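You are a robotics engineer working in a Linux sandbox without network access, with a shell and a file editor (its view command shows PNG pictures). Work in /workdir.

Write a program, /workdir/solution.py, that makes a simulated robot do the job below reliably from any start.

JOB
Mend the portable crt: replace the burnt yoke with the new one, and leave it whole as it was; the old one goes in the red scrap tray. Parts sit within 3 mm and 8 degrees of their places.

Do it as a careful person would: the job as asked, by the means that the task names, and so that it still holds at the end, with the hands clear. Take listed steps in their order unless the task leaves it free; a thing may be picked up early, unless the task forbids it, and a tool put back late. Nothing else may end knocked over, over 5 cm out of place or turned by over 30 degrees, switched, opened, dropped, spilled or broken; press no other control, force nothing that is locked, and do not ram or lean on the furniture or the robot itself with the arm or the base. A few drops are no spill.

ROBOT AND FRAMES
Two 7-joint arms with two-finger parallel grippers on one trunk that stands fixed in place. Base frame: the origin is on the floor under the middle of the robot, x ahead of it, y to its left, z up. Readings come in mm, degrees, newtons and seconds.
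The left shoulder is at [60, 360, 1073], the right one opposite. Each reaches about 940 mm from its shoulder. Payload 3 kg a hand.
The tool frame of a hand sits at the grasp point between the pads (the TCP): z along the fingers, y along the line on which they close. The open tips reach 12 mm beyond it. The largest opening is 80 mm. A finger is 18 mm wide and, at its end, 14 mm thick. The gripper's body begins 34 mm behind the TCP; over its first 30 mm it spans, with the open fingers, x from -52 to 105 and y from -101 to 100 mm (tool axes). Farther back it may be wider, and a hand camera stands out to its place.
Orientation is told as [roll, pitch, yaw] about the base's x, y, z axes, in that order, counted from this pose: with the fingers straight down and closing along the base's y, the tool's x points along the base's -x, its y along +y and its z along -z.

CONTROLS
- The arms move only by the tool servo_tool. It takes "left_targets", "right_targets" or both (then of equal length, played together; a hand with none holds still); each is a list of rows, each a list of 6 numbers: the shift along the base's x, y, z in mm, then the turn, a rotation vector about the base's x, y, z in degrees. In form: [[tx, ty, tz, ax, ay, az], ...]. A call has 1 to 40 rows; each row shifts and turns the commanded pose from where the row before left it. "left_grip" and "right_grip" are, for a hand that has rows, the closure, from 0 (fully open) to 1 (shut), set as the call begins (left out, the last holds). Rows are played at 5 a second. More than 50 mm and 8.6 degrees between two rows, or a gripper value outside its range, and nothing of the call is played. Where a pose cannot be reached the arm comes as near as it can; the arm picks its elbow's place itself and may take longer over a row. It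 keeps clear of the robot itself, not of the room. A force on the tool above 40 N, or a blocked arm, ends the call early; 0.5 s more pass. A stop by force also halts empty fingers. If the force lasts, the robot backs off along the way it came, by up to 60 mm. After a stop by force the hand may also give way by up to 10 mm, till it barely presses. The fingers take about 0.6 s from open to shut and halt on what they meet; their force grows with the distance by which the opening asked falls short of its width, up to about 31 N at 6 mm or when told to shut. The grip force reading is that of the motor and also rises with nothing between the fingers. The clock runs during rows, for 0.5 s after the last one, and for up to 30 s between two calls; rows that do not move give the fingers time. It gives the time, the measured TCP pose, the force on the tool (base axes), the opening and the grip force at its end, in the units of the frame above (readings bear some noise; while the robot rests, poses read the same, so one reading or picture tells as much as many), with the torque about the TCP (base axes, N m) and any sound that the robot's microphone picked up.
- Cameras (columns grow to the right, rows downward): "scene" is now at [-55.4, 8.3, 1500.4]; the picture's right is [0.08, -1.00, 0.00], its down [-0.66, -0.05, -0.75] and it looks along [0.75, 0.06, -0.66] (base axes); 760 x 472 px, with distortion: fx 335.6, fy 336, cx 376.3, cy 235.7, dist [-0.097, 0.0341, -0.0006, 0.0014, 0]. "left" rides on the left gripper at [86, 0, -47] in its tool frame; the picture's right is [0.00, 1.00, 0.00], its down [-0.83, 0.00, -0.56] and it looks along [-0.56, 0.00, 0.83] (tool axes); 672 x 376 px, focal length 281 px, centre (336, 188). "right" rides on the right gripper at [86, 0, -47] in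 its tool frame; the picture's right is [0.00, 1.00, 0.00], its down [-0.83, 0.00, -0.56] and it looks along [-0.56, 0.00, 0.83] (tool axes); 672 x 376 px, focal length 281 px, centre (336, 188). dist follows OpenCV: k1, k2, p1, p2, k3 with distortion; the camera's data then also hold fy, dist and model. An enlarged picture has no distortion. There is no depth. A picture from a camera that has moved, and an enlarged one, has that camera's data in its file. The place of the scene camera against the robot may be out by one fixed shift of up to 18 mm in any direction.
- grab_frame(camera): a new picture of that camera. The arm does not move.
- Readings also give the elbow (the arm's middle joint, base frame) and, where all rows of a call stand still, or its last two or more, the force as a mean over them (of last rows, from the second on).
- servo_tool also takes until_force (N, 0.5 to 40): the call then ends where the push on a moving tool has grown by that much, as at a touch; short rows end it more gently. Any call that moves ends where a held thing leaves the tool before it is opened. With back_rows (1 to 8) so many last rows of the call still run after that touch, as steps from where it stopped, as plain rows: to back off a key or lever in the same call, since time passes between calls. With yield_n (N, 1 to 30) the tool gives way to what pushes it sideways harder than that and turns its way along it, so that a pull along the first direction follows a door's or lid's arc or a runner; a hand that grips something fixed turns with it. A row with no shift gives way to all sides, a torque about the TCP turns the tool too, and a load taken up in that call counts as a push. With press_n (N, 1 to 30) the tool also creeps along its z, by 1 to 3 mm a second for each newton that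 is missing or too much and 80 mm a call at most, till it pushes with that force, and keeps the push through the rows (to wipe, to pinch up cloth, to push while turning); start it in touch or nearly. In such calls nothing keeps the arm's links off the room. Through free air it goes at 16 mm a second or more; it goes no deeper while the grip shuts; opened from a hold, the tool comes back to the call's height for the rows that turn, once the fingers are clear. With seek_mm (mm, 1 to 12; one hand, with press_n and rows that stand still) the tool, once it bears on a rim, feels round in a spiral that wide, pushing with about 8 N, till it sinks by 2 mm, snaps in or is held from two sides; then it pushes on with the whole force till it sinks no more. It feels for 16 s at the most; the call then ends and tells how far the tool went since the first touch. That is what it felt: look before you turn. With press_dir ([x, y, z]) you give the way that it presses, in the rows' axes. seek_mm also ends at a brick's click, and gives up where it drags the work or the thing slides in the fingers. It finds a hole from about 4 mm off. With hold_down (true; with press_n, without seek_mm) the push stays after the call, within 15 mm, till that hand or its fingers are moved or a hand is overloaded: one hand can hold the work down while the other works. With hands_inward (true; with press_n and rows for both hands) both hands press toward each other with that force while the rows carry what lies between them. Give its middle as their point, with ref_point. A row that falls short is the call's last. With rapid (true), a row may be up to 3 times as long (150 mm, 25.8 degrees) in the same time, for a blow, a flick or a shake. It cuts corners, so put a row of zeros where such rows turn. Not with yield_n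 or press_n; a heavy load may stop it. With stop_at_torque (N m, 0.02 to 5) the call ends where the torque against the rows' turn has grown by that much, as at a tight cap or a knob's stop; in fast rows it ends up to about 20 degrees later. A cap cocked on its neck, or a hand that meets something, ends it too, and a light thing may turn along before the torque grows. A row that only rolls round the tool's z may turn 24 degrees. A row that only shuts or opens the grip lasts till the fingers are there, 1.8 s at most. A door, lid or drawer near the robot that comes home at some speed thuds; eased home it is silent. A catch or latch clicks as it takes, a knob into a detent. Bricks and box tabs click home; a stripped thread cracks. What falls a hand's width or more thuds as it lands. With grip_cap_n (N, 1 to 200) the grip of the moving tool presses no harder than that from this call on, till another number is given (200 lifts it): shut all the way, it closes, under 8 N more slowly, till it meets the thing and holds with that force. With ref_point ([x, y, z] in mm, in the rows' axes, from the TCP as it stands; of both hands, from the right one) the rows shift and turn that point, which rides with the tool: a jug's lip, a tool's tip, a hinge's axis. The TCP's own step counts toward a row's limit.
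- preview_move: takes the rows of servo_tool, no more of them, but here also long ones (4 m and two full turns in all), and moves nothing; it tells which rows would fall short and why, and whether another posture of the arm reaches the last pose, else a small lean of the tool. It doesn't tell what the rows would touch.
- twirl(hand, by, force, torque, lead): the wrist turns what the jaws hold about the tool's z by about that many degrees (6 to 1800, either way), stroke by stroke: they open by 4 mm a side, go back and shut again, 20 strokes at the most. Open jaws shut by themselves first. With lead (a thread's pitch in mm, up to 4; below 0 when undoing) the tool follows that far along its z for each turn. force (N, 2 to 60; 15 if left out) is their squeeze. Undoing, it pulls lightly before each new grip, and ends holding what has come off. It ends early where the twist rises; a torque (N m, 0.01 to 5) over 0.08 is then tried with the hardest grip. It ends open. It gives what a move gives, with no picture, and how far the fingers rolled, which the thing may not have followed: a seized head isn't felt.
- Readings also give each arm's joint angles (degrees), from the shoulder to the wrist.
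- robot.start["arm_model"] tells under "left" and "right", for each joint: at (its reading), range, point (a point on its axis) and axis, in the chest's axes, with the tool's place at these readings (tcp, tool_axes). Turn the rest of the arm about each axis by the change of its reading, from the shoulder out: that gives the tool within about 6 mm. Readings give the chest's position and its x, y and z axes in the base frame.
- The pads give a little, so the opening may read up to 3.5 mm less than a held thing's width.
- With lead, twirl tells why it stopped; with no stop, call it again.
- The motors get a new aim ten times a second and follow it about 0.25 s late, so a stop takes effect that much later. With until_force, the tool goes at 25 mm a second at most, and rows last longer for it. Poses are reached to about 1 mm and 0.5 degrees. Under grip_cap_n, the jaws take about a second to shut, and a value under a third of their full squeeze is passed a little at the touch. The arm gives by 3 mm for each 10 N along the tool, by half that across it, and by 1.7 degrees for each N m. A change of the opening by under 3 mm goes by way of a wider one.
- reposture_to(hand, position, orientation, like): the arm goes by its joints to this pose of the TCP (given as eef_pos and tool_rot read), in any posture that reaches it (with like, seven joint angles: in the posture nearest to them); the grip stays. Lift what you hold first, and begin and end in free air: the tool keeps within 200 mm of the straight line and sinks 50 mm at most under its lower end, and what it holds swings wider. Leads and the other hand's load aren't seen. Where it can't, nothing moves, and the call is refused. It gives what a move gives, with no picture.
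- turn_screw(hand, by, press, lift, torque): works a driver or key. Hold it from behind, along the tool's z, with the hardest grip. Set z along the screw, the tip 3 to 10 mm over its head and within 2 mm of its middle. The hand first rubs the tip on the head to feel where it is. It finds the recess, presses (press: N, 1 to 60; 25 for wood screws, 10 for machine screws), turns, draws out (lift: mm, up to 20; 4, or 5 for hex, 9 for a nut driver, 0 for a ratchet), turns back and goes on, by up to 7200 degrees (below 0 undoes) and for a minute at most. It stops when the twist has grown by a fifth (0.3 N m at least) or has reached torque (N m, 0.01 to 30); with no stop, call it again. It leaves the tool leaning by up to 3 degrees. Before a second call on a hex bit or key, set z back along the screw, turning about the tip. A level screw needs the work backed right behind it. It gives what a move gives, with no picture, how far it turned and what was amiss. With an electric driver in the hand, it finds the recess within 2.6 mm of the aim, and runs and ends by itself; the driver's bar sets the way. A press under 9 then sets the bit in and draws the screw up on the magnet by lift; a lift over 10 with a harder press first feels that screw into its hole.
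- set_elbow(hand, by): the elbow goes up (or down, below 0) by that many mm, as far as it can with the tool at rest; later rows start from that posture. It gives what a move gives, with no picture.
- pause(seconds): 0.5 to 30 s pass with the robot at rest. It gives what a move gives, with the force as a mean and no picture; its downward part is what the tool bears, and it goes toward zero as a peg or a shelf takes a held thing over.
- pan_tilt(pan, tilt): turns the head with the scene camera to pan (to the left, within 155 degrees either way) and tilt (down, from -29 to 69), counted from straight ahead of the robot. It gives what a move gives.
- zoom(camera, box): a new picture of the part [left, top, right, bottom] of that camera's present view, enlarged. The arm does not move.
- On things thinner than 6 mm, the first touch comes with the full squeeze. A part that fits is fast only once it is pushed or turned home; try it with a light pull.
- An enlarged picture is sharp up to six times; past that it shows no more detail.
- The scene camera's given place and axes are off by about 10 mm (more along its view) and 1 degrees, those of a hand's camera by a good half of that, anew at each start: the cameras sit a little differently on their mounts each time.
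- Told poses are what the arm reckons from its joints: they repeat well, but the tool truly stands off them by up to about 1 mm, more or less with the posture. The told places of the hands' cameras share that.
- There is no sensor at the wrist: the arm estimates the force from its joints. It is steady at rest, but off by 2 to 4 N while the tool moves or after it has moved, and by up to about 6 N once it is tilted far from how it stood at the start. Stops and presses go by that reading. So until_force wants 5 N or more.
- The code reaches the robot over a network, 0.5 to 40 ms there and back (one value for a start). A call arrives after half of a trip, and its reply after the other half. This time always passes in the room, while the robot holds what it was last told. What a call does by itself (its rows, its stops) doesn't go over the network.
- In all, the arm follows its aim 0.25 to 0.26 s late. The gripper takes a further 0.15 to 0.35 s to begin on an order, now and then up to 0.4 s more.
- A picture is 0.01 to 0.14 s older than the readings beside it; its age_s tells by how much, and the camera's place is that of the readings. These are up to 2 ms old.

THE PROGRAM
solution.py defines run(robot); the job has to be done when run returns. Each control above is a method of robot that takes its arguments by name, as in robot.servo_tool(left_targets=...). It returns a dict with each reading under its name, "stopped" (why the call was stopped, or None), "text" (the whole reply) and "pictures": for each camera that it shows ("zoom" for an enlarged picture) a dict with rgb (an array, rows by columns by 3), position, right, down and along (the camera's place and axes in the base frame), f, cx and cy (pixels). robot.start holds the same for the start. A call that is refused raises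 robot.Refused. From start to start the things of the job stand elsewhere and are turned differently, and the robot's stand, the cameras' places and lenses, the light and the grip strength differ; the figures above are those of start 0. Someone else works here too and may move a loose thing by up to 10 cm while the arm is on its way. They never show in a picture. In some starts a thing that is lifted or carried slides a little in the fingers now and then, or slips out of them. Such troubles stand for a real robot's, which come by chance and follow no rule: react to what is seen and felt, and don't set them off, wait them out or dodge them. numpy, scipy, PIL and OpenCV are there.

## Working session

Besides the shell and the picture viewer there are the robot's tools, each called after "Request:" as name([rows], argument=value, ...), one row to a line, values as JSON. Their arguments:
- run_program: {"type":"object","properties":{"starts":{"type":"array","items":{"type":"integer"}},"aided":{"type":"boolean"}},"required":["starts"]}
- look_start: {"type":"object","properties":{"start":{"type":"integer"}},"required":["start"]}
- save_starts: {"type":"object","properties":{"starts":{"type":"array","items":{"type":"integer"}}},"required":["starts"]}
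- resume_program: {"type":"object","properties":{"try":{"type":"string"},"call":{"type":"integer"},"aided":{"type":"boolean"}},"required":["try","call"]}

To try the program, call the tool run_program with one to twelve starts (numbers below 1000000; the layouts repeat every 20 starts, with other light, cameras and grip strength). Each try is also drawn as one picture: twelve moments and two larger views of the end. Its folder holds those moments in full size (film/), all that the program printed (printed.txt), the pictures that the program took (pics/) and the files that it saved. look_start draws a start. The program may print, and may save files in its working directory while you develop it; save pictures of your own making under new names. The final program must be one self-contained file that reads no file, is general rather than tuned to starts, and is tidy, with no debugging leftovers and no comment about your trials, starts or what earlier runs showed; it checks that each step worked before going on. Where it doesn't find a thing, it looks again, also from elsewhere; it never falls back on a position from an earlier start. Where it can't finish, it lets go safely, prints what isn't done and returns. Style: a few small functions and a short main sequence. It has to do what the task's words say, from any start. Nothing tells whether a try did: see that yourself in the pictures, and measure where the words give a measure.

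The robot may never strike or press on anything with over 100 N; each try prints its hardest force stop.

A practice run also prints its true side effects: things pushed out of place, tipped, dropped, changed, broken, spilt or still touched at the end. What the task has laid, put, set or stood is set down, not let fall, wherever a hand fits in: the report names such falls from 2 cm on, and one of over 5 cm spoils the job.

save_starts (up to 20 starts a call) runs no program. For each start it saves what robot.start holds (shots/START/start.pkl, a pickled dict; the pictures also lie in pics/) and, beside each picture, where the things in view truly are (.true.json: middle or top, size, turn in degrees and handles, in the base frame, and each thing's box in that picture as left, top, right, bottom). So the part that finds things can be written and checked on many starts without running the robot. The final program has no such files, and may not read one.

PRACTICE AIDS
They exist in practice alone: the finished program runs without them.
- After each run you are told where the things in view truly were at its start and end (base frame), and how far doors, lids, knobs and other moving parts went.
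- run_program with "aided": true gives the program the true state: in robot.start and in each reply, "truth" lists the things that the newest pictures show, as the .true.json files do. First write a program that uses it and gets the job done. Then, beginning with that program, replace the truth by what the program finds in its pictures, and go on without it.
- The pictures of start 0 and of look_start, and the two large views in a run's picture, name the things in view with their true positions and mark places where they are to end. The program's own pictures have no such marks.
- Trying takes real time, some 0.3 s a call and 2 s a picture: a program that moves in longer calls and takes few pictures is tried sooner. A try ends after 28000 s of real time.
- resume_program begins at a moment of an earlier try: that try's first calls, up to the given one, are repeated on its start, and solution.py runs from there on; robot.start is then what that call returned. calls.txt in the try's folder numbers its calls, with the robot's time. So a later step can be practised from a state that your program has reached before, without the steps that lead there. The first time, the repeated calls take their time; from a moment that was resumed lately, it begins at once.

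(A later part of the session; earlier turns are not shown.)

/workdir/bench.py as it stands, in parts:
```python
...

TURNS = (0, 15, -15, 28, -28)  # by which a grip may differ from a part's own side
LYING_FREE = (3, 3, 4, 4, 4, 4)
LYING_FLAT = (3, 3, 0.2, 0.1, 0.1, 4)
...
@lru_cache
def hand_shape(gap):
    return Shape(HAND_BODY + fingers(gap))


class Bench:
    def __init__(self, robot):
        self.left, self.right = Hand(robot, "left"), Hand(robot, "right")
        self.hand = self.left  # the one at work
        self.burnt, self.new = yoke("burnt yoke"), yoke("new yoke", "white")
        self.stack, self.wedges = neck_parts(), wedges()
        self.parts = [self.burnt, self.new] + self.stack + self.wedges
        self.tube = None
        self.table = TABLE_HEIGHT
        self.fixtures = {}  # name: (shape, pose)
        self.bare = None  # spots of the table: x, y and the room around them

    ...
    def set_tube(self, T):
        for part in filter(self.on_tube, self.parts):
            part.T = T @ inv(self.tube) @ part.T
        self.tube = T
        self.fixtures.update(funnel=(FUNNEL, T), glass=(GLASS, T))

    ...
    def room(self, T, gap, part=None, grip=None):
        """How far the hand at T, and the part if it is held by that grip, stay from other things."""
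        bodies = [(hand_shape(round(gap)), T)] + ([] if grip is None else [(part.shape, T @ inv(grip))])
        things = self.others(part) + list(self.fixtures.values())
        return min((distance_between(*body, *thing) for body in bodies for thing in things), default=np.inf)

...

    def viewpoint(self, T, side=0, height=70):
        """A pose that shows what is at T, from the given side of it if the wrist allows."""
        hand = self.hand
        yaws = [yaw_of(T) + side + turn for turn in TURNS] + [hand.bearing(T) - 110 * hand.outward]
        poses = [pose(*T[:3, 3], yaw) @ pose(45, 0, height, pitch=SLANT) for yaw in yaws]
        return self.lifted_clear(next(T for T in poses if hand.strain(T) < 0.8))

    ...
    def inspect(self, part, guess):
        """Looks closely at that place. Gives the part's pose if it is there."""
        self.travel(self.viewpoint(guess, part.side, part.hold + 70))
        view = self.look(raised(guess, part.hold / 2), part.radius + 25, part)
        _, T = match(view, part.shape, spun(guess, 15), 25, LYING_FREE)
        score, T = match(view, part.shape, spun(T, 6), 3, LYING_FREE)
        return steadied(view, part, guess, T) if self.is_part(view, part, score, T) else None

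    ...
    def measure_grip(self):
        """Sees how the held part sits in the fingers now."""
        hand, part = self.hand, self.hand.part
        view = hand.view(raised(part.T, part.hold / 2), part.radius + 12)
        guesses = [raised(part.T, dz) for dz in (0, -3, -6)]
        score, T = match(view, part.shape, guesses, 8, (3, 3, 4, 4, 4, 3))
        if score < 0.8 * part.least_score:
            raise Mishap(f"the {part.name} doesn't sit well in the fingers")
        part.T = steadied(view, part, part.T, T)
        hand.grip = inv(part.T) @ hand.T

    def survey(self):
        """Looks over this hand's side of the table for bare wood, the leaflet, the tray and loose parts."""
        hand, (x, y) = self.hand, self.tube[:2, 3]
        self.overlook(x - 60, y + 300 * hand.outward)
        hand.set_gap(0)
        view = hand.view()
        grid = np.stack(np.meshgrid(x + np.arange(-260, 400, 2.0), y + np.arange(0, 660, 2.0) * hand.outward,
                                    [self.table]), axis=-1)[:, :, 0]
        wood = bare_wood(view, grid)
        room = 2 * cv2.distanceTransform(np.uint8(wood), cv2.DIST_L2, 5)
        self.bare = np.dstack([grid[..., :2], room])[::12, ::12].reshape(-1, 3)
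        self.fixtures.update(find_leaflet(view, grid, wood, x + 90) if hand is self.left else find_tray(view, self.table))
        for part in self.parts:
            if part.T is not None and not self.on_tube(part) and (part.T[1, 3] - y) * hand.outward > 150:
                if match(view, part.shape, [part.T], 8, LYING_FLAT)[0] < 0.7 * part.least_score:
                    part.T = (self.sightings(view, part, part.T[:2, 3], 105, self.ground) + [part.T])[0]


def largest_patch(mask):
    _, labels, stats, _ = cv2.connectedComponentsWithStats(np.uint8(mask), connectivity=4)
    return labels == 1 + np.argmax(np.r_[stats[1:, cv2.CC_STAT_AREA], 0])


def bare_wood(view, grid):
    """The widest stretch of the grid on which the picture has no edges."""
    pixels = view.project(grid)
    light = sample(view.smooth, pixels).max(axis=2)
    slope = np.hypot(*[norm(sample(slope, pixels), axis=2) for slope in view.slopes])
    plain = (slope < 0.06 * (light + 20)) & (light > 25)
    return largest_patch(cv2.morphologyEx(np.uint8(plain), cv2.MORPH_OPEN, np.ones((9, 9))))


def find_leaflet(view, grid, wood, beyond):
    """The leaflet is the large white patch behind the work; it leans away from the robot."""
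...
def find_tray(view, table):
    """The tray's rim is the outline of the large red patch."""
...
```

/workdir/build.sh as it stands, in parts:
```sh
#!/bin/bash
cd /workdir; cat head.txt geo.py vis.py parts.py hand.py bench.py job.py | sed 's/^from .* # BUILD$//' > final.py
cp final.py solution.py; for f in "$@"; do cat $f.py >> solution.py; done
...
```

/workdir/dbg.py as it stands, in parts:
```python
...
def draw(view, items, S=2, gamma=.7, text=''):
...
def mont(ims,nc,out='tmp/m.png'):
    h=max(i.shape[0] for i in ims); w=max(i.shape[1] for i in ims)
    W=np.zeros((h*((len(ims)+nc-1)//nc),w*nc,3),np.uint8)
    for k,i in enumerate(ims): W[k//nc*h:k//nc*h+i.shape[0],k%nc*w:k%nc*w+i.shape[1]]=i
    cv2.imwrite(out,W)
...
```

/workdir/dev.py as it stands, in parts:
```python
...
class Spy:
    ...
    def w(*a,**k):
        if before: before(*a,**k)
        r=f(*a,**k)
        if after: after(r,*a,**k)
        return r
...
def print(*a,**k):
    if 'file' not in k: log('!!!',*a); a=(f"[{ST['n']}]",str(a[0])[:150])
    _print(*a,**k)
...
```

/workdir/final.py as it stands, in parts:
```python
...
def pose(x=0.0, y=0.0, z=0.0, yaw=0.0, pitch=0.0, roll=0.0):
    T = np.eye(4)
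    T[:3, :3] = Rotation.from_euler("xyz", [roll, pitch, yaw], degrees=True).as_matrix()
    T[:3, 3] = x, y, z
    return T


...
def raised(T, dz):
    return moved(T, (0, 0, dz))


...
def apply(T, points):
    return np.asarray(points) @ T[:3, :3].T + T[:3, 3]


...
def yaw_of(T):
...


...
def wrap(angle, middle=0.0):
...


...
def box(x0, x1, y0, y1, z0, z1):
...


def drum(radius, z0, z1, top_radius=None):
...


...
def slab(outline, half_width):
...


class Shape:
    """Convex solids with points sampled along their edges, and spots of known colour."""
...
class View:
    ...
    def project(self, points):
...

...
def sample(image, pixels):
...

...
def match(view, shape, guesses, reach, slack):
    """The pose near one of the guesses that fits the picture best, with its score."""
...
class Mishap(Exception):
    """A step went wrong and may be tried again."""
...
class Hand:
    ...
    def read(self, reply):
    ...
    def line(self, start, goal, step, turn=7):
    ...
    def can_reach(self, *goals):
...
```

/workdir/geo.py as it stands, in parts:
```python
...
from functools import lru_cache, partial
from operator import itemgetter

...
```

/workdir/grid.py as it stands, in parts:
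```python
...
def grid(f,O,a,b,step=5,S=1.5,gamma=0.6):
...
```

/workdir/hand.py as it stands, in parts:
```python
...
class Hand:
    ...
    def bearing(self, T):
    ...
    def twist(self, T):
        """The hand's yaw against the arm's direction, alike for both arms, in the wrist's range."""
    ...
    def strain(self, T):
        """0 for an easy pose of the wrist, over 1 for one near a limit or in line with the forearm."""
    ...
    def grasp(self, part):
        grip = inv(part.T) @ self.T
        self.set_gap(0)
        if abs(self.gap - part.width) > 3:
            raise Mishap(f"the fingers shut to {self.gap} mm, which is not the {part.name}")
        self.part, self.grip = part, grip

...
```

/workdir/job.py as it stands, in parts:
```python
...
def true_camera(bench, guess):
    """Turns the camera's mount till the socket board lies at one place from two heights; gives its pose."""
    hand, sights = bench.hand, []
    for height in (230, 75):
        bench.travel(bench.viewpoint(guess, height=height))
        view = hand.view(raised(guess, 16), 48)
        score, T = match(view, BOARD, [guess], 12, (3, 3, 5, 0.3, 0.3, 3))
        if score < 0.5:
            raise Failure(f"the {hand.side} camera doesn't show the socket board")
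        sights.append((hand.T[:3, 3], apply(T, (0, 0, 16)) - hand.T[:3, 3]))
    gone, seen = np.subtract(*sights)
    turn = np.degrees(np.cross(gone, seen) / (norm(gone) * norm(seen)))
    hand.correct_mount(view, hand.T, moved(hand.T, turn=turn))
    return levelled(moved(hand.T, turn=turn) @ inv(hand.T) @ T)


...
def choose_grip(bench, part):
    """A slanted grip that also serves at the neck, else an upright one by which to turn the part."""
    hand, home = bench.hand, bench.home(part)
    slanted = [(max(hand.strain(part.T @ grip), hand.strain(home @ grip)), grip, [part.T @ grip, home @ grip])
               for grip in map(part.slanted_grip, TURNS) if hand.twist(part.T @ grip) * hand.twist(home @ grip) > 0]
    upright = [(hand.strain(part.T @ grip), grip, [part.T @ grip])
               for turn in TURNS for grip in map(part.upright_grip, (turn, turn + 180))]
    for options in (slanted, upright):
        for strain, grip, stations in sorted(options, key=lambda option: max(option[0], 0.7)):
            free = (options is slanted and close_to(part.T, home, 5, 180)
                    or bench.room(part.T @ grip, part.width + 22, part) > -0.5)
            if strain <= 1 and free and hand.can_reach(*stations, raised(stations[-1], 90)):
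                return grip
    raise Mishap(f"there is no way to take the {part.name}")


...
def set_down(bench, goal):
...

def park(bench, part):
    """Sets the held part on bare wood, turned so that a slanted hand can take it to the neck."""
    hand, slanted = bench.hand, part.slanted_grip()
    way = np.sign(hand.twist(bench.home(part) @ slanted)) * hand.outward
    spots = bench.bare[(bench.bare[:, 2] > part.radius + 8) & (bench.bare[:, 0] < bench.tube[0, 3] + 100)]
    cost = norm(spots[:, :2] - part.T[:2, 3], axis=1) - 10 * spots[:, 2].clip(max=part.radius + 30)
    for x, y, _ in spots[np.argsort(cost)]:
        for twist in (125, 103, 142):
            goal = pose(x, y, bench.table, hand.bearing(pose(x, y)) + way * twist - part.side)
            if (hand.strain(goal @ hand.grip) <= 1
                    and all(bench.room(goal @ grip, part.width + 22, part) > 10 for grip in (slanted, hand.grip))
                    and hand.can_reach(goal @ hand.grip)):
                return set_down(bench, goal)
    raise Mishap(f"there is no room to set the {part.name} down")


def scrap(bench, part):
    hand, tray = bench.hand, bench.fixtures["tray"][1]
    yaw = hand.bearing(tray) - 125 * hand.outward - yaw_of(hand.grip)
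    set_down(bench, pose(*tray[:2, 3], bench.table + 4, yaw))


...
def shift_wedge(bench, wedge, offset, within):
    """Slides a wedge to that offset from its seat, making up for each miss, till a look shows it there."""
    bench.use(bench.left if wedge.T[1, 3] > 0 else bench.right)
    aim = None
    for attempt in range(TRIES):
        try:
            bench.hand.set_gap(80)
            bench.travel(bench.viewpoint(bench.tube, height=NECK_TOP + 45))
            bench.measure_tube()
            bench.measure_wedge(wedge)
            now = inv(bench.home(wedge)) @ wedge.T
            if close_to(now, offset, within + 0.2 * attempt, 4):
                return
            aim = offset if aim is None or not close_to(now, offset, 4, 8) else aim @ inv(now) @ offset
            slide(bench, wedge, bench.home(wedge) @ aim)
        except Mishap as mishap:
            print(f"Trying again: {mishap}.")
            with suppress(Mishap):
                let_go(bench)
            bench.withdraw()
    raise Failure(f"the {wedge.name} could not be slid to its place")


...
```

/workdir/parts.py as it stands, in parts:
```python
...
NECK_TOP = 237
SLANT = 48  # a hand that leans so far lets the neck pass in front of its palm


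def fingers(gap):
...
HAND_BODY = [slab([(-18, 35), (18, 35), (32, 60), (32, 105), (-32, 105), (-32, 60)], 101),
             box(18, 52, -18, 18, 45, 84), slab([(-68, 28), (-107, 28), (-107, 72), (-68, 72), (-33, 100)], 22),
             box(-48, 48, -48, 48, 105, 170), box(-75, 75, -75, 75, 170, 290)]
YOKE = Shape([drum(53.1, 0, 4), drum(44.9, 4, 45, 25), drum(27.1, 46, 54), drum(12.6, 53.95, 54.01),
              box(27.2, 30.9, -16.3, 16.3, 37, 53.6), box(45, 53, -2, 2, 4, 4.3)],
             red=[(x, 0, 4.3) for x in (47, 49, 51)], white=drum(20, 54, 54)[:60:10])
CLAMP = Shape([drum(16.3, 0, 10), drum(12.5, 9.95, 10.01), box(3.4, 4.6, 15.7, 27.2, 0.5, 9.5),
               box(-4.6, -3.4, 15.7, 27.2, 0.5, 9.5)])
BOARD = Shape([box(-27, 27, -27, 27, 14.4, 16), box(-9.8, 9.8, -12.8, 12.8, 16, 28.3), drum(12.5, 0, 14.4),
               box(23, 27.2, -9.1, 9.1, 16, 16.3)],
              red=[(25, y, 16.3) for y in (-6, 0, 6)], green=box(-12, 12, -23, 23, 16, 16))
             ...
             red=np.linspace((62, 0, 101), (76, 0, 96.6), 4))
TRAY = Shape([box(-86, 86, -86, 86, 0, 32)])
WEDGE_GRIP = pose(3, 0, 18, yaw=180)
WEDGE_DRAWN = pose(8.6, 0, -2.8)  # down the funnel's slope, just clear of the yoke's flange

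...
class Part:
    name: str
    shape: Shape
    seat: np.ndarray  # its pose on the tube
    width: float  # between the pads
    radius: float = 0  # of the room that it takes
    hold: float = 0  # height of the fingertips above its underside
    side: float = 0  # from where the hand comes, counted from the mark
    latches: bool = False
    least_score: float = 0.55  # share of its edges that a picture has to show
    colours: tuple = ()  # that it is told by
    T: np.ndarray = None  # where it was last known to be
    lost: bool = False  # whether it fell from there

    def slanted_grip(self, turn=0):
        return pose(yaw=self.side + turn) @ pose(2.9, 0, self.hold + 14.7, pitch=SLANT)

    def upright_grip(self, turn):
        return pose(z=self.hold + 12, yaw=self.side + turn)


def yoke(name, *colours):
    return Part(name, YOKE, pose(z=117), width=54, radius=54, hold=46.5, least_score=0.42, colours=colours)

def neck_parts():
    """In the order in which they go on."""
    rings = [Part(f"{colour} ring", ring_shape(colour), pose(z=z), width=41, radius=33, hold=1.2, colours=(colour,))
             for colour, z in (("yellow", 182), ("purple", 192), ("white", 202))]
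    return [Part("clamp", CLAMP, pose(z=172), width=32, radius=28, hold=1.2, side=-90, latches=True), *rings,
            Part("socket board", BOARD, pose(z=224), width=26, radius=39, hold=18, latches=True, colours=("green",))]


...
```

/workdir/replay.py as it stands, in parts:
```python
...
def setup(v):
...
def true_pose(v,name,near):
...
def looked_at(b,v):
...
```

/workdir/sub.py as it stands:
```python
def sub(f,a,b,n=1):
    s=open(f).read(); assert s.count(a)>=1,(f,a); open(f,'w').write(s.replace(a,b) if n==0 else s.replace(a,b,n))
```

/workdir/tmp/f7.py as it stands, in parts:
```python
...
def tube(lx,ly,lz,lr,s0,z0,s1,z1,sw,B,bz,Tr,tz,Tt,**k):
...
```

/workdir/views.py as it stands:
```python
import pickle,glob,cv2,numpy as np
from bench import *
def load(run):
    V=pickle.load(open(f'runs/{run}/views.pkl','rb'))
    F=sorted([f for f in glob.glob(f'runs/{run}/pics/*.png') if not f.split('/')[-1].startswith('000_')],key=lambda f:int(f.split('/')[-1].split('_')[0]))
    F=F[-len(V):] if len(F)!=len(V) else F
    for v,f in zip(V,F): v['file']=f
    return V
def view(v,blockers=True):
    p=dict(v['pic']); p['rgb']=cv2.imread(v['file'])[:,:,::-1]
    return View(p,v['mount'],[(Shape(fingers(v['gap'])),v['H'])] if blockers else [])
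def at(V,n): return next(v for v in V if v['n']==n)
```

```bash
cd /workdir && cat dbg.py | head -30; cat > tmp/yg2.py <<'E'
import sys; sys.path.insert(0,'.')
from replay import *
ims=[]
for run,n in (('015_start11',311),('015_start3',285)):
    v=at(load(run),n); b=setup(v); p=b.hand.part; G=true_pose(v,p.name,p.T); b.measure_grip()
    T=p.T@pose(yaw=wrap(yaw_of(G)-yaw_of(p.T)))
    ims+= [cv2.imread(v['file']),draw(b.last,[(YOKE,T)],1)]
mont(ims,2)
E
python3 tmp/yg2.py
```

```text
import numpy as np, cv2
from geo import *
def draw(view, items, S=2, gamma=.7, text=''):
    im=((view.rgb[:,:,::-1]/255.).clip(0,1)**gamma*255).astype(np.uint8); im=cv2.resize(im,None,fx=S,fy=S,interpolation=cv2.INTER_CUBIC)
    cols=[(0,255,0),(255,0,255),(255,255,0),(0,128,255)]
    for k,(shape,T) in enumerate(items):
        px,_=view.trace(shape,T,view.edges(shape,T))
        for u,v in (px+.5)*S-.5: cv2.circle(im,(int(u*16),int(v*16)),20,cols[k%4],-1,cv2.LINE_AA,4)
        for c,sp in shape.spots.items():
            for u,v in (view.project(apply(T,sp[view.shows(sp,shape,T)]))+.5)*S-.5: cv2.circle(im,(int(u),int(v)),3,(255,128,0),1)
    cv2.putText(im,text,(5,18),0,.55,(0,255,255),2)
    return im
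def mont(ims,nc,out='tmp/m.png'):
    h=max(i.shape[0] for i in ims); w=max(i.shape[1] for i in ims)
    W=np.zeros((h*((len(ims)+nc-1)//nc),w*nc,3),np.uint8)
    for k,i in enumerate(ims): W[k//nc*h:k//nc*h+i.shape[0],k%nc*w:k%nc*w+i.shape[1]]=i
    cv2.imwrite(out,W)
def six(T): return np.r_[T[:3,3],Rotation.from_matrix(T[:3,:3]).as_euler('xyz',degrees=True)].round(2)
np.set_printoptions(suppress=True,linewidth=200,precision=2)
```

View /workdir/tmp/m.png

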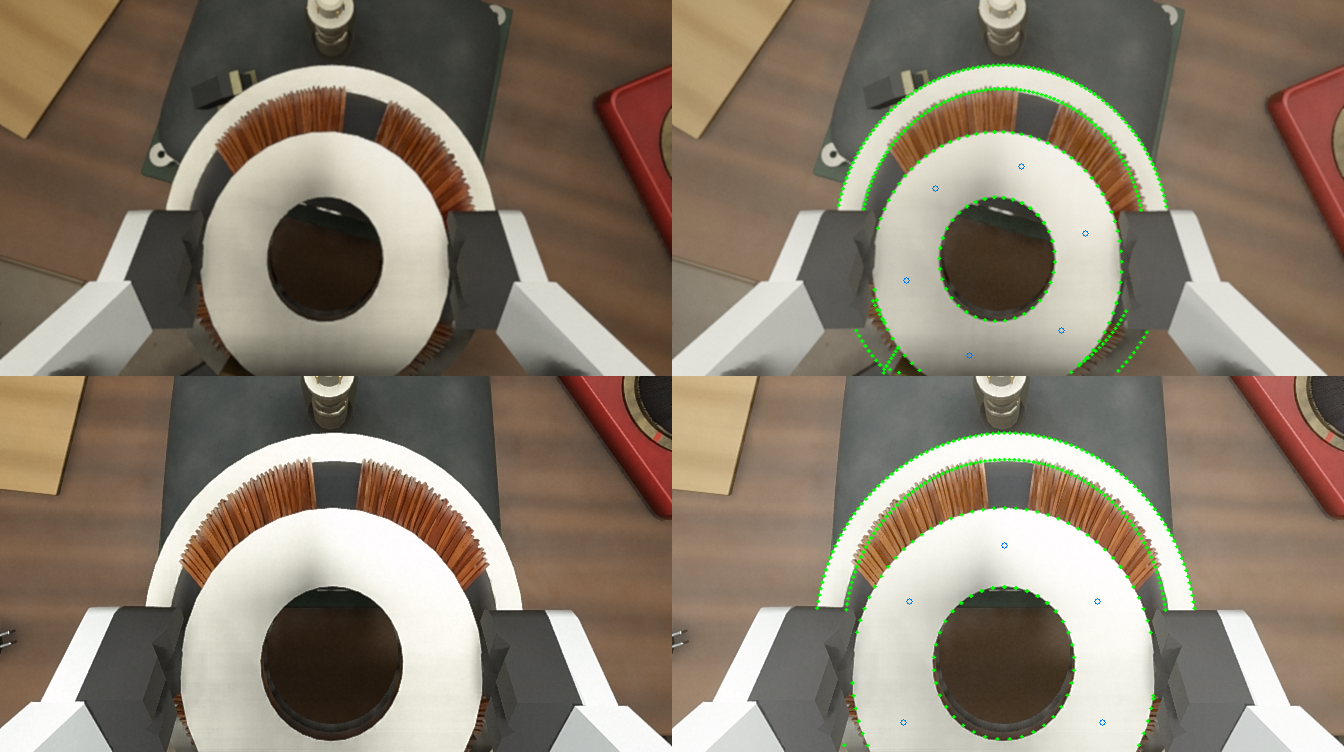

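```bash
cd /workdir && cat > tmp/yg3.py <<'E'
import sys; sys.path.insert(0,'.')
from replay import *
ims=[]
def unwrap(w,T,dr=1.0):
    a=np.radians(np.arange(0,360,.25)); z=np.linspace(45,4,100); r=44.9+(z-4)*(25-44.9)/41+dr
    P=np.stack([r[:,None]*np.cos(a),r[:,None]*np.sin(a),z[:,None]+0*a],-1)
    im=((sample(w.rgb,w.project(apply(T,P)))[:,:,::-1]/255)**.6*255).astype(np.uint8).copy()
    for d in range(0,360,5): cv2.line(im,(d*4,0),(d*4,16 if d%45==0 else 6),(0,255,0))
    return im
for run,n in (('015_start11',311),('015_start3',285),('015_start14',298),('014_start13',282)):
    V=load(run); v=at(V,n); b=setup(v); p=b.hand.part; G=true_pose(v,p.name,p.T); b.measure_grip()
    T=p.T@pose(yaw=wrap(yaw_of(G)-yaw_of(p.T))); ims.append(unwrap(b.last,T))
for run in ('015_start3','014_start13'):
  seen=set()
  for v in load(run):
    if v['tag'][-1]=='inspect' and v['tube'] is not None:
        b=setup(v); p=looked_at(b,v)
        if 'yoke' in p.name and p.name not in seen:
            T=b.inspect(p,p.T); G=true_pose(v,p.name,p.T)
            if T is None: continue
            seen.add(p.name)
            T=T@pose(yaw=wrap(yaw_of(G)-yaw_of(T))); ims.append(unwrap(b.last,T))
mont(ims,1)
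E
python3 tmp/yg3.py
```

```text
(no output)
```

View /workdir/tmp/m.png

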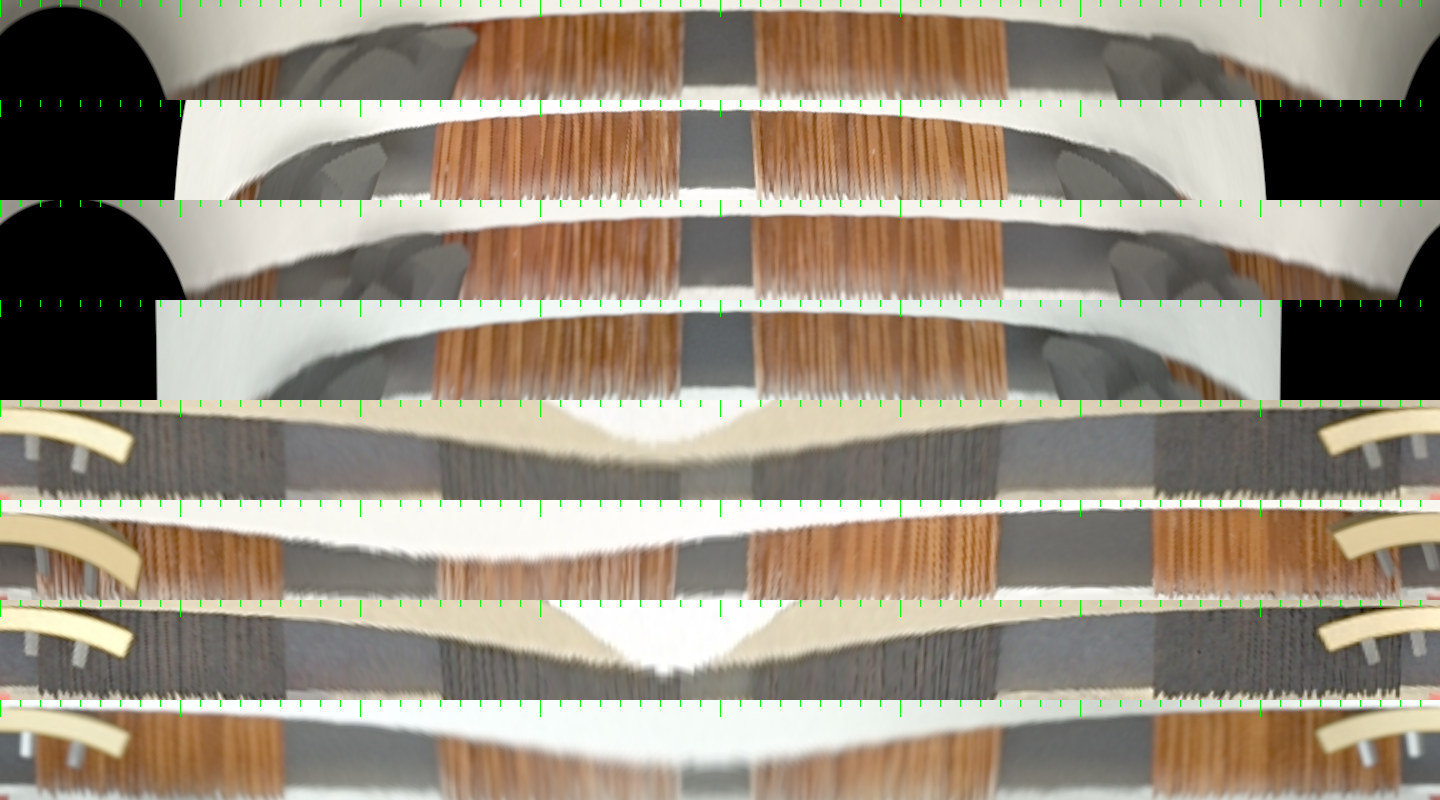

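```bash
cd /workdir
cat > tmp/e1.py <<'E'
import sys; sys.path.insert(0,'.')
from sub import sub
sub('parts.py','''             red=[(x, 0, 4.3) for x in (47, 49, 51)], white=drum(20, 54, 54)[:60:10])
''','''             red=[(x, 0, 4.3) for x in (47, 49, 51)])
COIL_ENDS = [apply(pose(yaw=side * yaw), slab([(43.5, 9), (33.3, 30), (33.3, 29.95)], 0.02))
             for yaw in (9.2, 71, 109, 170.8) for side in (-1, 1)]
NEW_YOKE = Shape(YOKE.solids + COIL_ENDS, red=YOKE.spots["red"], white=drum(20, 54, 54)[:60:10])
''')
sub('parts.py','''SLANT = 48  # a hand that leans so far lets the neck pass in front of its palm
''','''SLANT = 48  # a hand that leans so far lets the neck pass in front of its palm
TURNS = (0, 15, -15, 28, -28)
''')
sub('parts.py','''    side: float = 0  # from where the hand comes, counted from the mark
''','''    sides: tuple = TURNS  # from where the hand may come, counted from the mark
''')
sub('parts.py','''    def slanted_grip(self, turn=0):
        return pose(yaw=self.side + turn) @ pose(2.9, 0, self.hold + 14.7, pitch=SLANT)

    def upright_grip(self, turn):
        return pose(z=self.hold + 12, yaw=self.side + turn)


def yoke(name, *colours):
    return Part(name, YOKE, pose(z=117),''','''    def slanted_grips(self):
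        return [pose(yaw=side) @ pose(2.9, 0, self.hold + 14.7, pitch=SLANT) for side in self.sides]

    def upright_grips(self):
        return [pose(z=self.hold + 12, yaw=side + flip) for side in self.sides for flip in (0, 180)]


def yoke(name, shape, *colours):
    return Part(name, shape, pose(z=117),''')
sub('parts.py','''    return [Part("clamp", CLAMP, pose(z=172), width=32, radius=28, hold=1.2, side=-90, latches=True), *rings,
            Part("socket board", BOARD, pose(z=224), width=26, radius=39, hold=18, latches=True, colours=("green",))]
''','''    clamp = Part("clamp", CLAMP, pose(z=172), width=32, radius=28, hold=1.2, latches=True,
                 sides=tuple(turn - 90 for turn in TURNS))
    board = Part("socket board", BOARD, pose(z=224), width=22, radius=39, hold=18, latches=True,
                 sides=(0, -90), colours=("green",))
    return [clamp, *rings, board]
''')
sub('hand.py','abs(self.gap - part.width) > 3:','abs(self.gap - part.width) > 4.5:')
sub('bench.py','''TURNS = (0, 15, -15, 28, -28)  # by which a grip may differ from a part's own side
''','')
sub('bench.py','''def hand_shape(gap):
    return Shape(HAND_BODY + fingers(gap))''','''def hand_shape(gap, forearm_side):
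    return Shape(HAND_BODY + fingers(gap) + [box(-125, 55, 0, 180 * forearm_side, 150, 265)])''')
sub('bench.py','''yoke("burnt yoke"), yoke("new yoke", "white")''','''yoke("burnt yoke", YOKE), yoke("new yoke", NEW_YOKE, "white")''')
sub('bench.py','''        bodies = [(hand_shape(round(gap)), T)] + ([] if grip is None else [(part.shape, T @ inv(grip))])
''','''        forearm_side = 1 if apply(inv(T), self.hand.shoulder)[1] > 0 else -1
        bodies = [(hand_shape(round(gap), forearm_side), T)] + ([] if grip is None else [(part.shape, T @ inv(grip))])
''')
sub('bench.py','''    def viewpoint(self, T, side=0, height=70):
        """A pose that shows what is at T, from the given side of it if the wrist allows."""
        hand = self.hand
        yaws = [yaw_of(T) + side + turn for turn in TURNS] + [hand.bearing(T) - 110 * hand.outward]''','''    def viewpoint(self, T, height, sides=TURNS):
        """A pose that shows what is at T, from one of these sides of it if the wrist allows."""
        hand = self.hand
        yaws = [yaw_of(T) + side for side in sides] + [hand.bearing(T) - 110 * hand.outward]''')
sub('bench.py','self.viewpoint(guess, part.side, part.hold + 70)','self.viewpoint(guess, part.hold + 70, part.sides)')
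sub('bench.py','''        guesses = [raised(part.T, dz) for dz in (0, -3, -6)]
        score, T = match(view, part.shape, guesses, 8, (3, 3, 4, 4, 4, 3))
''','''        guesses = [part.T @ pose(z=dz, yaw=yaw) for dz in (0, -3, -6) for yaw in (0, -6, 6)]
        _, T = match(view, part.shape, guesses, 8, LYING_FREE)
        score, T = match(view, part.shape, [T @ pose(yaw=yaw) for yaw in range(-12, 13, 2)], 2, LYING_FREE)
''')
sub('bench.py','''        self.fixtures.update(find_leaflet(view, grid, wood, x + 90) if hand is self.left else find_tray(view, self.table))
''','''        end = pose(x, grid[wood][-1, 1], self.table)
        self.fixtures[f"beyond the {hand.side} end"] = (TABLE_END, end @ pose(yaw=90 * hand.outward))
        self.fixtures.update(find_leaflet(view, grid, wood, x + 90) if hand is self.left
                             else find_tray(view, self.table))
''')
sub('parts.py','''TRAY = Shape([box(-86, 86, -86, 86, 0, 32)])
''','''TRAY = Shape([box(-86, 86, -86, 86, 0, 32)])
TABLE_END = Shape([box(10, 300, -500, 500, -100, 260)])  # furniture may stand there
''')
sub('bench.py','''    return largest_patch(cv2.morphologyEx(np.uint8(plain), cv2.MORPH_OPEN, np.ones((9, 9))))
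''','''    patch = largest_patch(cv2.morphologyEx(np.uint8(plain), cv2.MORPH_OPEN, np.ones((9, 9))))
    return cv2.morphologyEx(np.uint8(patch), cv2.MORPH_CLOSE, np.ones((11, 11))) > 0
''')
sub('job.py','''    slanted = [(max(hand.strain(part.T @ grip), hand.strain(home @ grip)), grip, [part.T @ grip, home @ grip])
               for grip in map(part.slanted_grip, TURNS) if hand.twist(part.T @ grip) * hand.twist(home @ grip) > 0]
    upright = [(hand.strain(part.T @ grip), grip, [part.T @ grip])
               for turn in TURNS for grip in map(part.upright_grip, (turn, turn + 180))]
''','''    slanted = [(max(hand.strain(part.T @ grip), hand.strain(home @ grip)), grip, [part.T @ grip, home @ grip])
               for grip in part.slanted_grips() if hand.twist(part.T @ grip) * hand.twist(home @ grip) > 0]
    upright = [(hand.strain(part.T @ grip), grip, [part.T @ grip]) for grip in part.upright_grips()]
''')
sub('job.py','bench.viewpoint(guess, height=height)','bench.viewpoint(guess, height)')
sub('job.py','bench.viewpoint(bench.tube, height=NECK_TOP + 45)','bench.viewpoint(bench.tube, NECK_TOP + 45)')
E
python3 tmp/e1.py && python3 tmp/yawg.py 014_start13 015_start3 015_start5 015_start11 015_start14 | grep -E "yoke|clamp|board" | head -30;  python3 replay.py 014_start13,015_start3,015_start5,015_start11,015_start14,015_start0,015_start2 inspect | grep yoke
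```

```text
014_start13 282 new yoke plan -0.5 true -0.4 meas 0.2 gap 53.8 end 0.0
014_start13 370 clamp plan -90.1 true -90.1 meas -90.2 gap 32.0 end 0.0
014_start13 506 socket board plan -0.1 true 0.2 meas 0.2 gap 25.3 end 0.0
015_start3 285 new yoke plan 0.3 true 0.1 meas 0.9 gap 53.5 end 1.0
015_start3 379 clamp plan -90.1 true -89.9 meas -89.8 gap 32.3 end 0.0
015_start3 501 socket board plan -0.1 true -0.3 meas 0.2 gap 25.4 end 0.0
015_start3 509 socket board plan -2.2 true -2.3 meas -2.8 gap 25.4 end 0.0
015_start5 309 new yoke plan 0.2 true 0.2 meas 0.7 gap 53.6 end 1.0
015_start5 404 clamp plan -90.0 true -95.3 meas -95.1 gap 31.6 end 0.0
015_start5 528 socket board plan 0.0 true 0.1 meas 0.1 gap 25.2 end 0.0
015_start11 311 new yoke plan 16.0 true 16.5 meas 16.7 gap 53.5 end -3.0
015_start11 393 clamp plan -90.1 true -90.1 meas -90.0 gap 32.0 end 1.0
015_start11 515 socket board plan 15.1 true 1.2 meas 1.1 gap 25.4 end 75.0
015_start11 542 socket board plan 14.7 true -1.0 meas -0.8 gap 25.4 end 80.0
015_start11 569 socket board plan 14.8 true -2.3 meas -2.0 gap 25.4 end 78.0
015_start11 596 socket board plan 14.9 true 0.2 meas 0.2 gap 25.1 end 79.0
015_start11 623 socket board plan 15.6 true -0.7 meas -1.1 gap 25.4 end 78.0
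015_start11 652 socket board plan 14.7 true -3.3 meas -3.5 gap 25.4 end 83.0
015_start11 680 socket board plan 14.9 true 0.5 meas 0.3 gap 25.4 
015_start14 298 new yoke plan 15.1 true 17.2 meas 18.0 gap 53.4 end -3.0
015_start14 380 clamp plan -90.6 true -90.4 meas -90.5 gap 32.0 end 0.0
015_start14 497 socket board plan 15.5 true 0.7 meas -0.6 gap 25.4 end 86.0
015_start14 524 socket board plan 15.0 true -1.3 meas -1.3 gap 25.6 end 81.0
015_start14 550 socket board plan 15.2 true -1.7 meas -2.4 gap 25.6 end 84.0
015_start14 577 socket board plan 14.6 true -1.9 meas -2.1 gap 25.6 end 83.0
015_start14 604 socket board plan 15.5 true -0.5 meas -0.6 gap 25.6 end 85.0
015_start14 631 socket board plan 15.0 true -0.7 meas -0.4 gap 25.6 
32 burnt yoke None 0.4s
241 burnt yoke ('0.68', array([-0.51, -0.3 ,  0.84, -0.09,  0.09, -0.12])) 3.1s
258 burnt yoke ('0.60', array([-0.26, -0.7 ,  0.28, -0.1 ,  0.04,  0.22])) 2.7s
271 new yoke ('0.62', array([ 0.14, -0.79,  0.38, -0.09, -0.18, -0.71])) 4.0s
293 new yoke ('0.65', array([ 0.96, -1.  ,  1.4 ,  0.12, -0.43, -0.17])) 4.3s
32 burnt yoke None 0.3s
218 burnt yoke ('0.64', array([ 0.32,  1.06,  0.52,  0.02, -0.03, -0.09])) 3.0s
235 burnt yoke ('0.62', array([-0.64,  0.65,  0.04, -0.02, -0.  , -0.08])) 2.7s
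248 new yoke ('0.54', array([-1.56, -1.42,  0.01, -5.01,  2.72, -0.81])) 4.1s
266 new yoke ('0.58', array([ 0.24, -0.74, -0.31, -0.11, -0.03, -0.48])) 4.0s
274 new yoke ('0.58', array([ 0.67, -0.76, -0.19, -0.16, -0.06, -0.64])) 4.2s
296 new yoke ('0.60', array([ 0.17, -0.27,  0.01,  0.02, -0.36, -1.19])) 4.2s
32 burnt yoke None 0.3s
222 burnt yoke ('0.65', array([ 1.47, -1.59,  0.52, -0.21,  0.02, -0.26])) 2.4s
239 burnt yoke ('0.62', array([ 1.54, -0.58,  0.1 , -0.06, -0.03,  0.06])) 2.1s
252 new yoke ('0.61', array([ 2.79,  0.49,  0.94, -0.74, -5.96, -0.79])) 3.2s
272 new yoke None 2.7s
290 new yoke ('0.59', array([-0.32,  0.31,  0.36,  0.11, -0.01, -0.29])) 3.6s
298 new yoke ('0.61', array([-0.39,  0.13,  0.44,  0.12, -0.01, -0.37])) 3.7s
320 new yoke ('0.67', array([-0.32,  0.25,  0.74,  0.05, -0.2 , -0.93])) 4.2s
32 burnt yoke None 0.3s
228 burnt yoke ('0.65', array([-0.31,  0.19,  1.23,  0.03,  0.1 , -0.15])) 3.0s
245 burnt yoke ('0.59', array([-0.09, -0.  ,  0.4 , -0.03, -0.02, -0.47])) 2.6s
258 new yoke ('0.64', array([-0.7 , -2.59,  1.22, -4.84,  0.8 , -0.22])) 2.5s
273 new yoke ('0.55', array([ 0.09, -0.53,  1.29,  0.02, -0.28, -0.22])) 3.0s
292 new yoke ('0.62', array([ 0.73, -0.23,  0.44, -0.05, -0.08, -0.54])) 2.8s
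300 new yoke ('0.62', array([ 0.44, -0.57,  0.54, -0.07, -0.09, -0.46])) 2.3s
321 new yoke ('0.62', array([ 0.43, -0.99,  0.93,  0.13, -0.26, -0.06])) 4.0s
32 burnt yoke None 0.3s
225 burnt yoke ('0.69', array([-0.56,  1.36,  1.02,  0.12,  0.17, -0.14])) 2.9s
242 burnt yoke ('0.59', array([-0.73,  1.09,  0.54,  0.02,  0.  , -0.37])) 2.6s
255 new yoke ('0.58', array([ 0.54,  0.62,  1.14,  0.13, -0.29,  0.12])) 4.1s
276 new yoke ('0.61', array([-0.51,  0.05,  1.36,  0.13,  0.01, -0.19])) 3.9s
284 new yoke ('0.63', array([-0.38, -0.17,  1.66,  0.19,  0.  , -0.38])) 3.9s
308 new yoke ('0.63', array([-0.6 , -0.44,  1.82,  0.11, -0.12, -0.26])) 4.1s
32 burnt yoke None 0.3s
32 burnt yoke None 0.3s
```

```bash
cd /workdir && cat > tmp/e2.py <<'E'
import sys,re; sys.path.insert(0,'.')
from sub import sub
s=open('job.py').read()
a=s.index('def park(bench, part):'); b=s.index('def scrap(')
s=s[:a]+'''def parking_places(bench, part):
    """Poses on bare wood from which a slanted hand can take the part to the neck; the best first.
    The table is filled from the end that the fingers point to, so that the hand finds room."""
    hand, home = bench.hand, bench.home(part)
    slanted = min(part.slanted_grips(), key=lambda grip: max(hand.strain(home @ grip), 0.7))
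    way = np.sign(hand.twist(home @ slanted)) * hand.outward
    wish = home[:2, 3] - (80, 500 * way) if part in bench.stack else part.T[:2, 3]
    spots = bench.bare[(bench.bare[:, 2] > part.radius + 8) & (bench.bare[:, 0] < home[0, 3] + 220)]
    cost = norm(spots[:, :2] - wish, axis=1) - 10 * spots[:, 2].clip(max=part.radius + 25)
    for margin, (x, y, _), twist in product((10, 3), spots[np.argsort(cost)], (125, 103, 142)):
        goal = pose(x, y, bench.table, hand.bearing(pose(x, y)) + way * twist - yaw_of(slanted))
        if hand.strain(goal @ hand.grip) <= 1 and all(bench.room(goal @ grip, part.width + 22, part) > margin
                                                      for grip in (slanted, hand.grip)):
            yield goal


def park(bench, part):
    for goal in parking_places(bench, part):
        if bench.hand.can_reach(goal @ bench.hand.grip):
            return set_down(bench, goal)
    raise Mishap(f"there is no room to set the {part.name} down")


'''+s[b:]
open('job.py','w').write(s)
sub('geo.py','from operator','from itertools import product\nfrom operator')
E
python3 tmp/e2.py
cat > tmp/parksim.py <<'E'
import sys; sys.path.insert(0,'.')
from replay import *
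from job import *
ims=[]
for run in sys.argv[1:]:
    V=load(run); S=[v for v in V if v['tag'][-1]=='survey' and v['side']=='left']; v=S[1]
    b=setup(v); b.fixtures={}; b.set_tube(b.tube); h=b.hand; h.set_gap=lambda g:None; h.can_reach=lambda *a:True; b.overlook=lambda *a,**k:None
    b.survey(); w=b.last; x,y=b.tube[:2,3]
    grid=np.stack(np.meshgrid(x+np.arange(-260,400,2.),y+np.arange(0,700,2.),[740.]),axis=-1)[:,:,0]
    im=((sample(w.rgb,w.project(grid))[:,:,::-1]/255)**.7*255).astype(np.uint8).copy()
    cv2.drawContours(im,cv2.findContours(np.uint8(bare_wood(w,grid)),cv2.RETR_LIST,1)[0],-1,(0,255,0),1)
    px=lambda p:(int((p[0]-x+260)/2),int((p[1]-y)/2))
    out=[]
    for p in b.stack[::-1]+[b.new]:
        t=time.time()
        h.part=None; h.grip=choose_grip(b,p); h.part=p
        if p is b.new and h.grip[2,2]<.9: out.append('yoke direct'); continue
        g=next(parking_places(b,p),None)
        if g is None: out.append(p.name+' NONE'); continue
        p.T=g; H=g@h.grip
        b.bare[:,2]=np.minimum(b.bare[:,2],norm(b.bare[:,:2]-g[:2,3],axis=1)-p.radius+3)
        cv2.circle(im,px(g[:3,3]),int(p.radius/2),(255,0,255),1); cv2.line(im,px(g[:3,3]),px(apply(H,(0,0,120))),(255,255,0)); cv2.putText(im,p.name[0],px(g[:3,3]),0,.5,(0,255,255))
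        out.append('%s %.0f tw%.0f %.1fs'%(p.name[0],b.room(H,p.width+22,p),h.twist(H),time.time()-t))
    print(run,b.tube[:2,3].round(),'end %.0f'%(b.fixtures['beyond the left end'][1][1,3]-y),*out,sep=' | '); cv2.putText(im,run,(3,12),0,.4,(0,255,255)); ims.append(im)
mont(ims,4)
E
python3 tmp/parksim.py 014_start13 015_start{0,2,3,5,11,14}
```

```text
014_start13 | [590. -99.] | end 624 | s 57 tw-125 0.1s | w 36 tw-125 0.1s | p 15 tw-142 0.6s | y 23 tw-125 0.3s | c 4 tw125 2.5s | yoke direct
015_start0 | [ 740. -100.] | end 624 | s 12 tw-125 0.0s | w 15 tw-125 0.1s | p 34 tw-125 0.8s | y 7 tw-125 2.1s | c 8 tw125 2.5s | yoke direct
015_start2 | [540.  50.] | end 640 | s 17 tw125 0.1s | w 14 tw-142 0.1s | p 18 tw-142 0.1s | y 10 tw-125 0.2s | c 13 tw142 0.1s | n 27 tw40 0.1s
015_start3 | [640. -50.] | end 624 | s 36 tw-125 0.0s | w 30 tw-125 0.0s | p 15 tw-103 0.1s | y 15 tw-142 0.2s | c 10 tw125 0.7s | n 11 tw55 0.1s
015_start5 | [590. -51.] | end 626 | s 47 tw-125 0.0s | w 26 tw-125 0.0s | p 12 tw-142 0.2s | y 14 tw-125 0.0s | c 27 tw125 0.7s | yoke direct
015_start11 | [690.   1.] | end 626 | s 13 tw125 0.8s | w 23 tw-125 0.0s | p 26 tw-125 0.0s | y 11 tw-125 0.1s | c 16 tw142 0.8s | n 15 tw-118 1.4s
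015_start14 | [690.  50.] | end 630 | s 15 tw142 0.9s | w 49 tw-125 0.0s | p 39 tw-125 0.0s | y 11 tw-125 0.0s | c 24 tw125 0.7s | n 15 tw-140 0.1s
```

View /workdir/tmp/m.png

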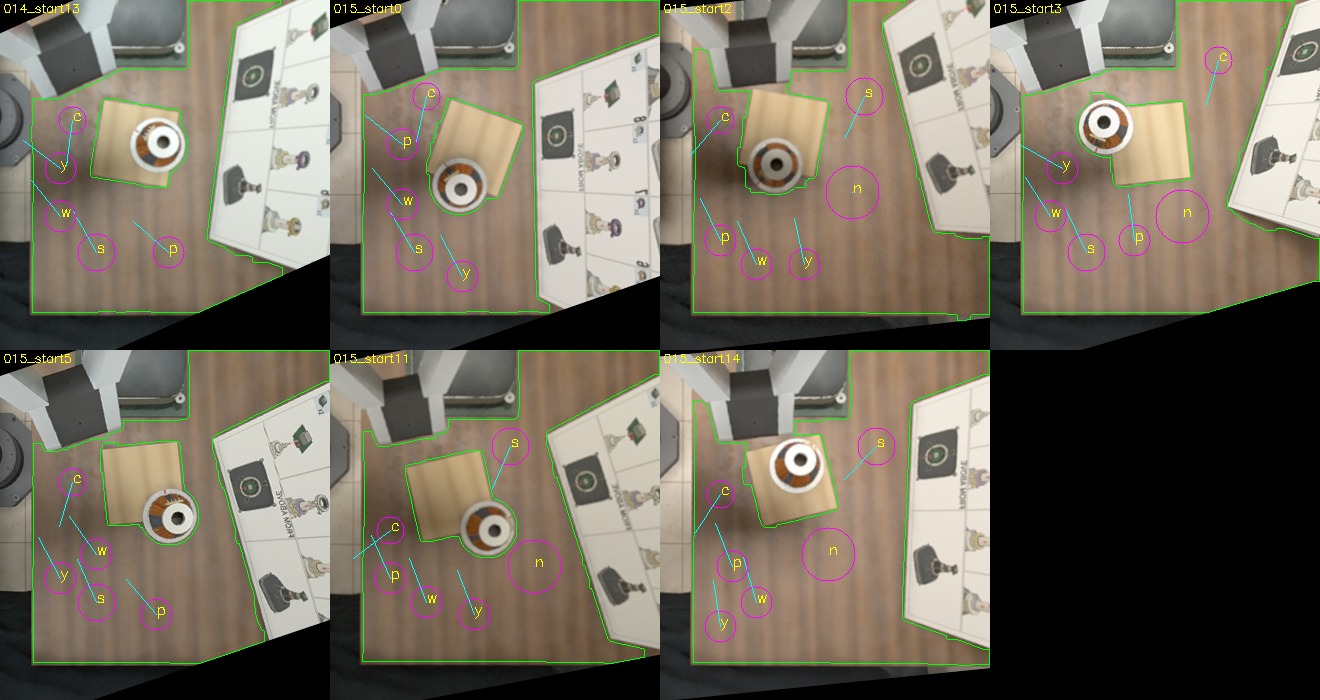

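```bash
cd /workdir && sed -i 's/home\[:2, 3\] - (80, 500 \* way)/home[:2, 3] - (20, 600 * way)/; s/clip(max=part.radius + 25)/clip(max=part.radius + 22)/' job.py && python3 tmp/parksim.py 014_start13 015_start{0,2,3,5,11,14}
```

```text
014_start13 | [590. -99.] | end 624 | s 30 tw-125 0.1s | w 13 tw-125 0.1s | p 17 tw-125 0.2s | y 18 tw-125 0.4s | c 20 tw125 0.4s | yoke direct
015_start0 | [ 740. -100.] | end 624 | s 17 tw-125 0.0s | w 11 tw-125 0.0s | p 10 tw-142 0.3s | y 28 tw-125 0.5s | c 13 tw142 0.6s | yoke direct
015_start2 | [540.  50.] | end 640 | s 17 tw125 0.1s | w 14 tw-125 0.0s | p 16 tw-125 0.0s | y 14 tw-125 0.0s | c 13 tw142 0.1s | n 36 tw40 0.1s
015_start3 | [640. -50.] | end 624 | s 29 tw-125 0.0s | w 15 tw-125 0.1s | p 17 tw-103 0.1s | y 11 tw-125 0.0s | c 10 tw125 0.7s | n 43 tw55 0.0s
015_start5 | [590. -51.] | end 626 | s 32 tw-125 0.0s | w 15 tw-125 0.0s | p 15 tw-142 0.2s | y 17 tw-103 0.2s | c 29 tw125 0.5s | yoke direct
015_start11 | [690.   1.] | end 626 | s 13 tw125 0.6s | w 26 tw-125 0.0s | p 14 tw-125 0.0s | y 10 tw-125 0.0s | c 34 tw125 0.8s | n 20 tw-118 0.9s
015_start14 | [690.  50.] | end 630 | s 15 tw142 1.1s | w 37 tw-125 0.0s | p 15 tw-125 0.0s | y 17 tw-125 0.0s | c 37 tw125 0.6s | n 14 tw-140 0.1s
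```

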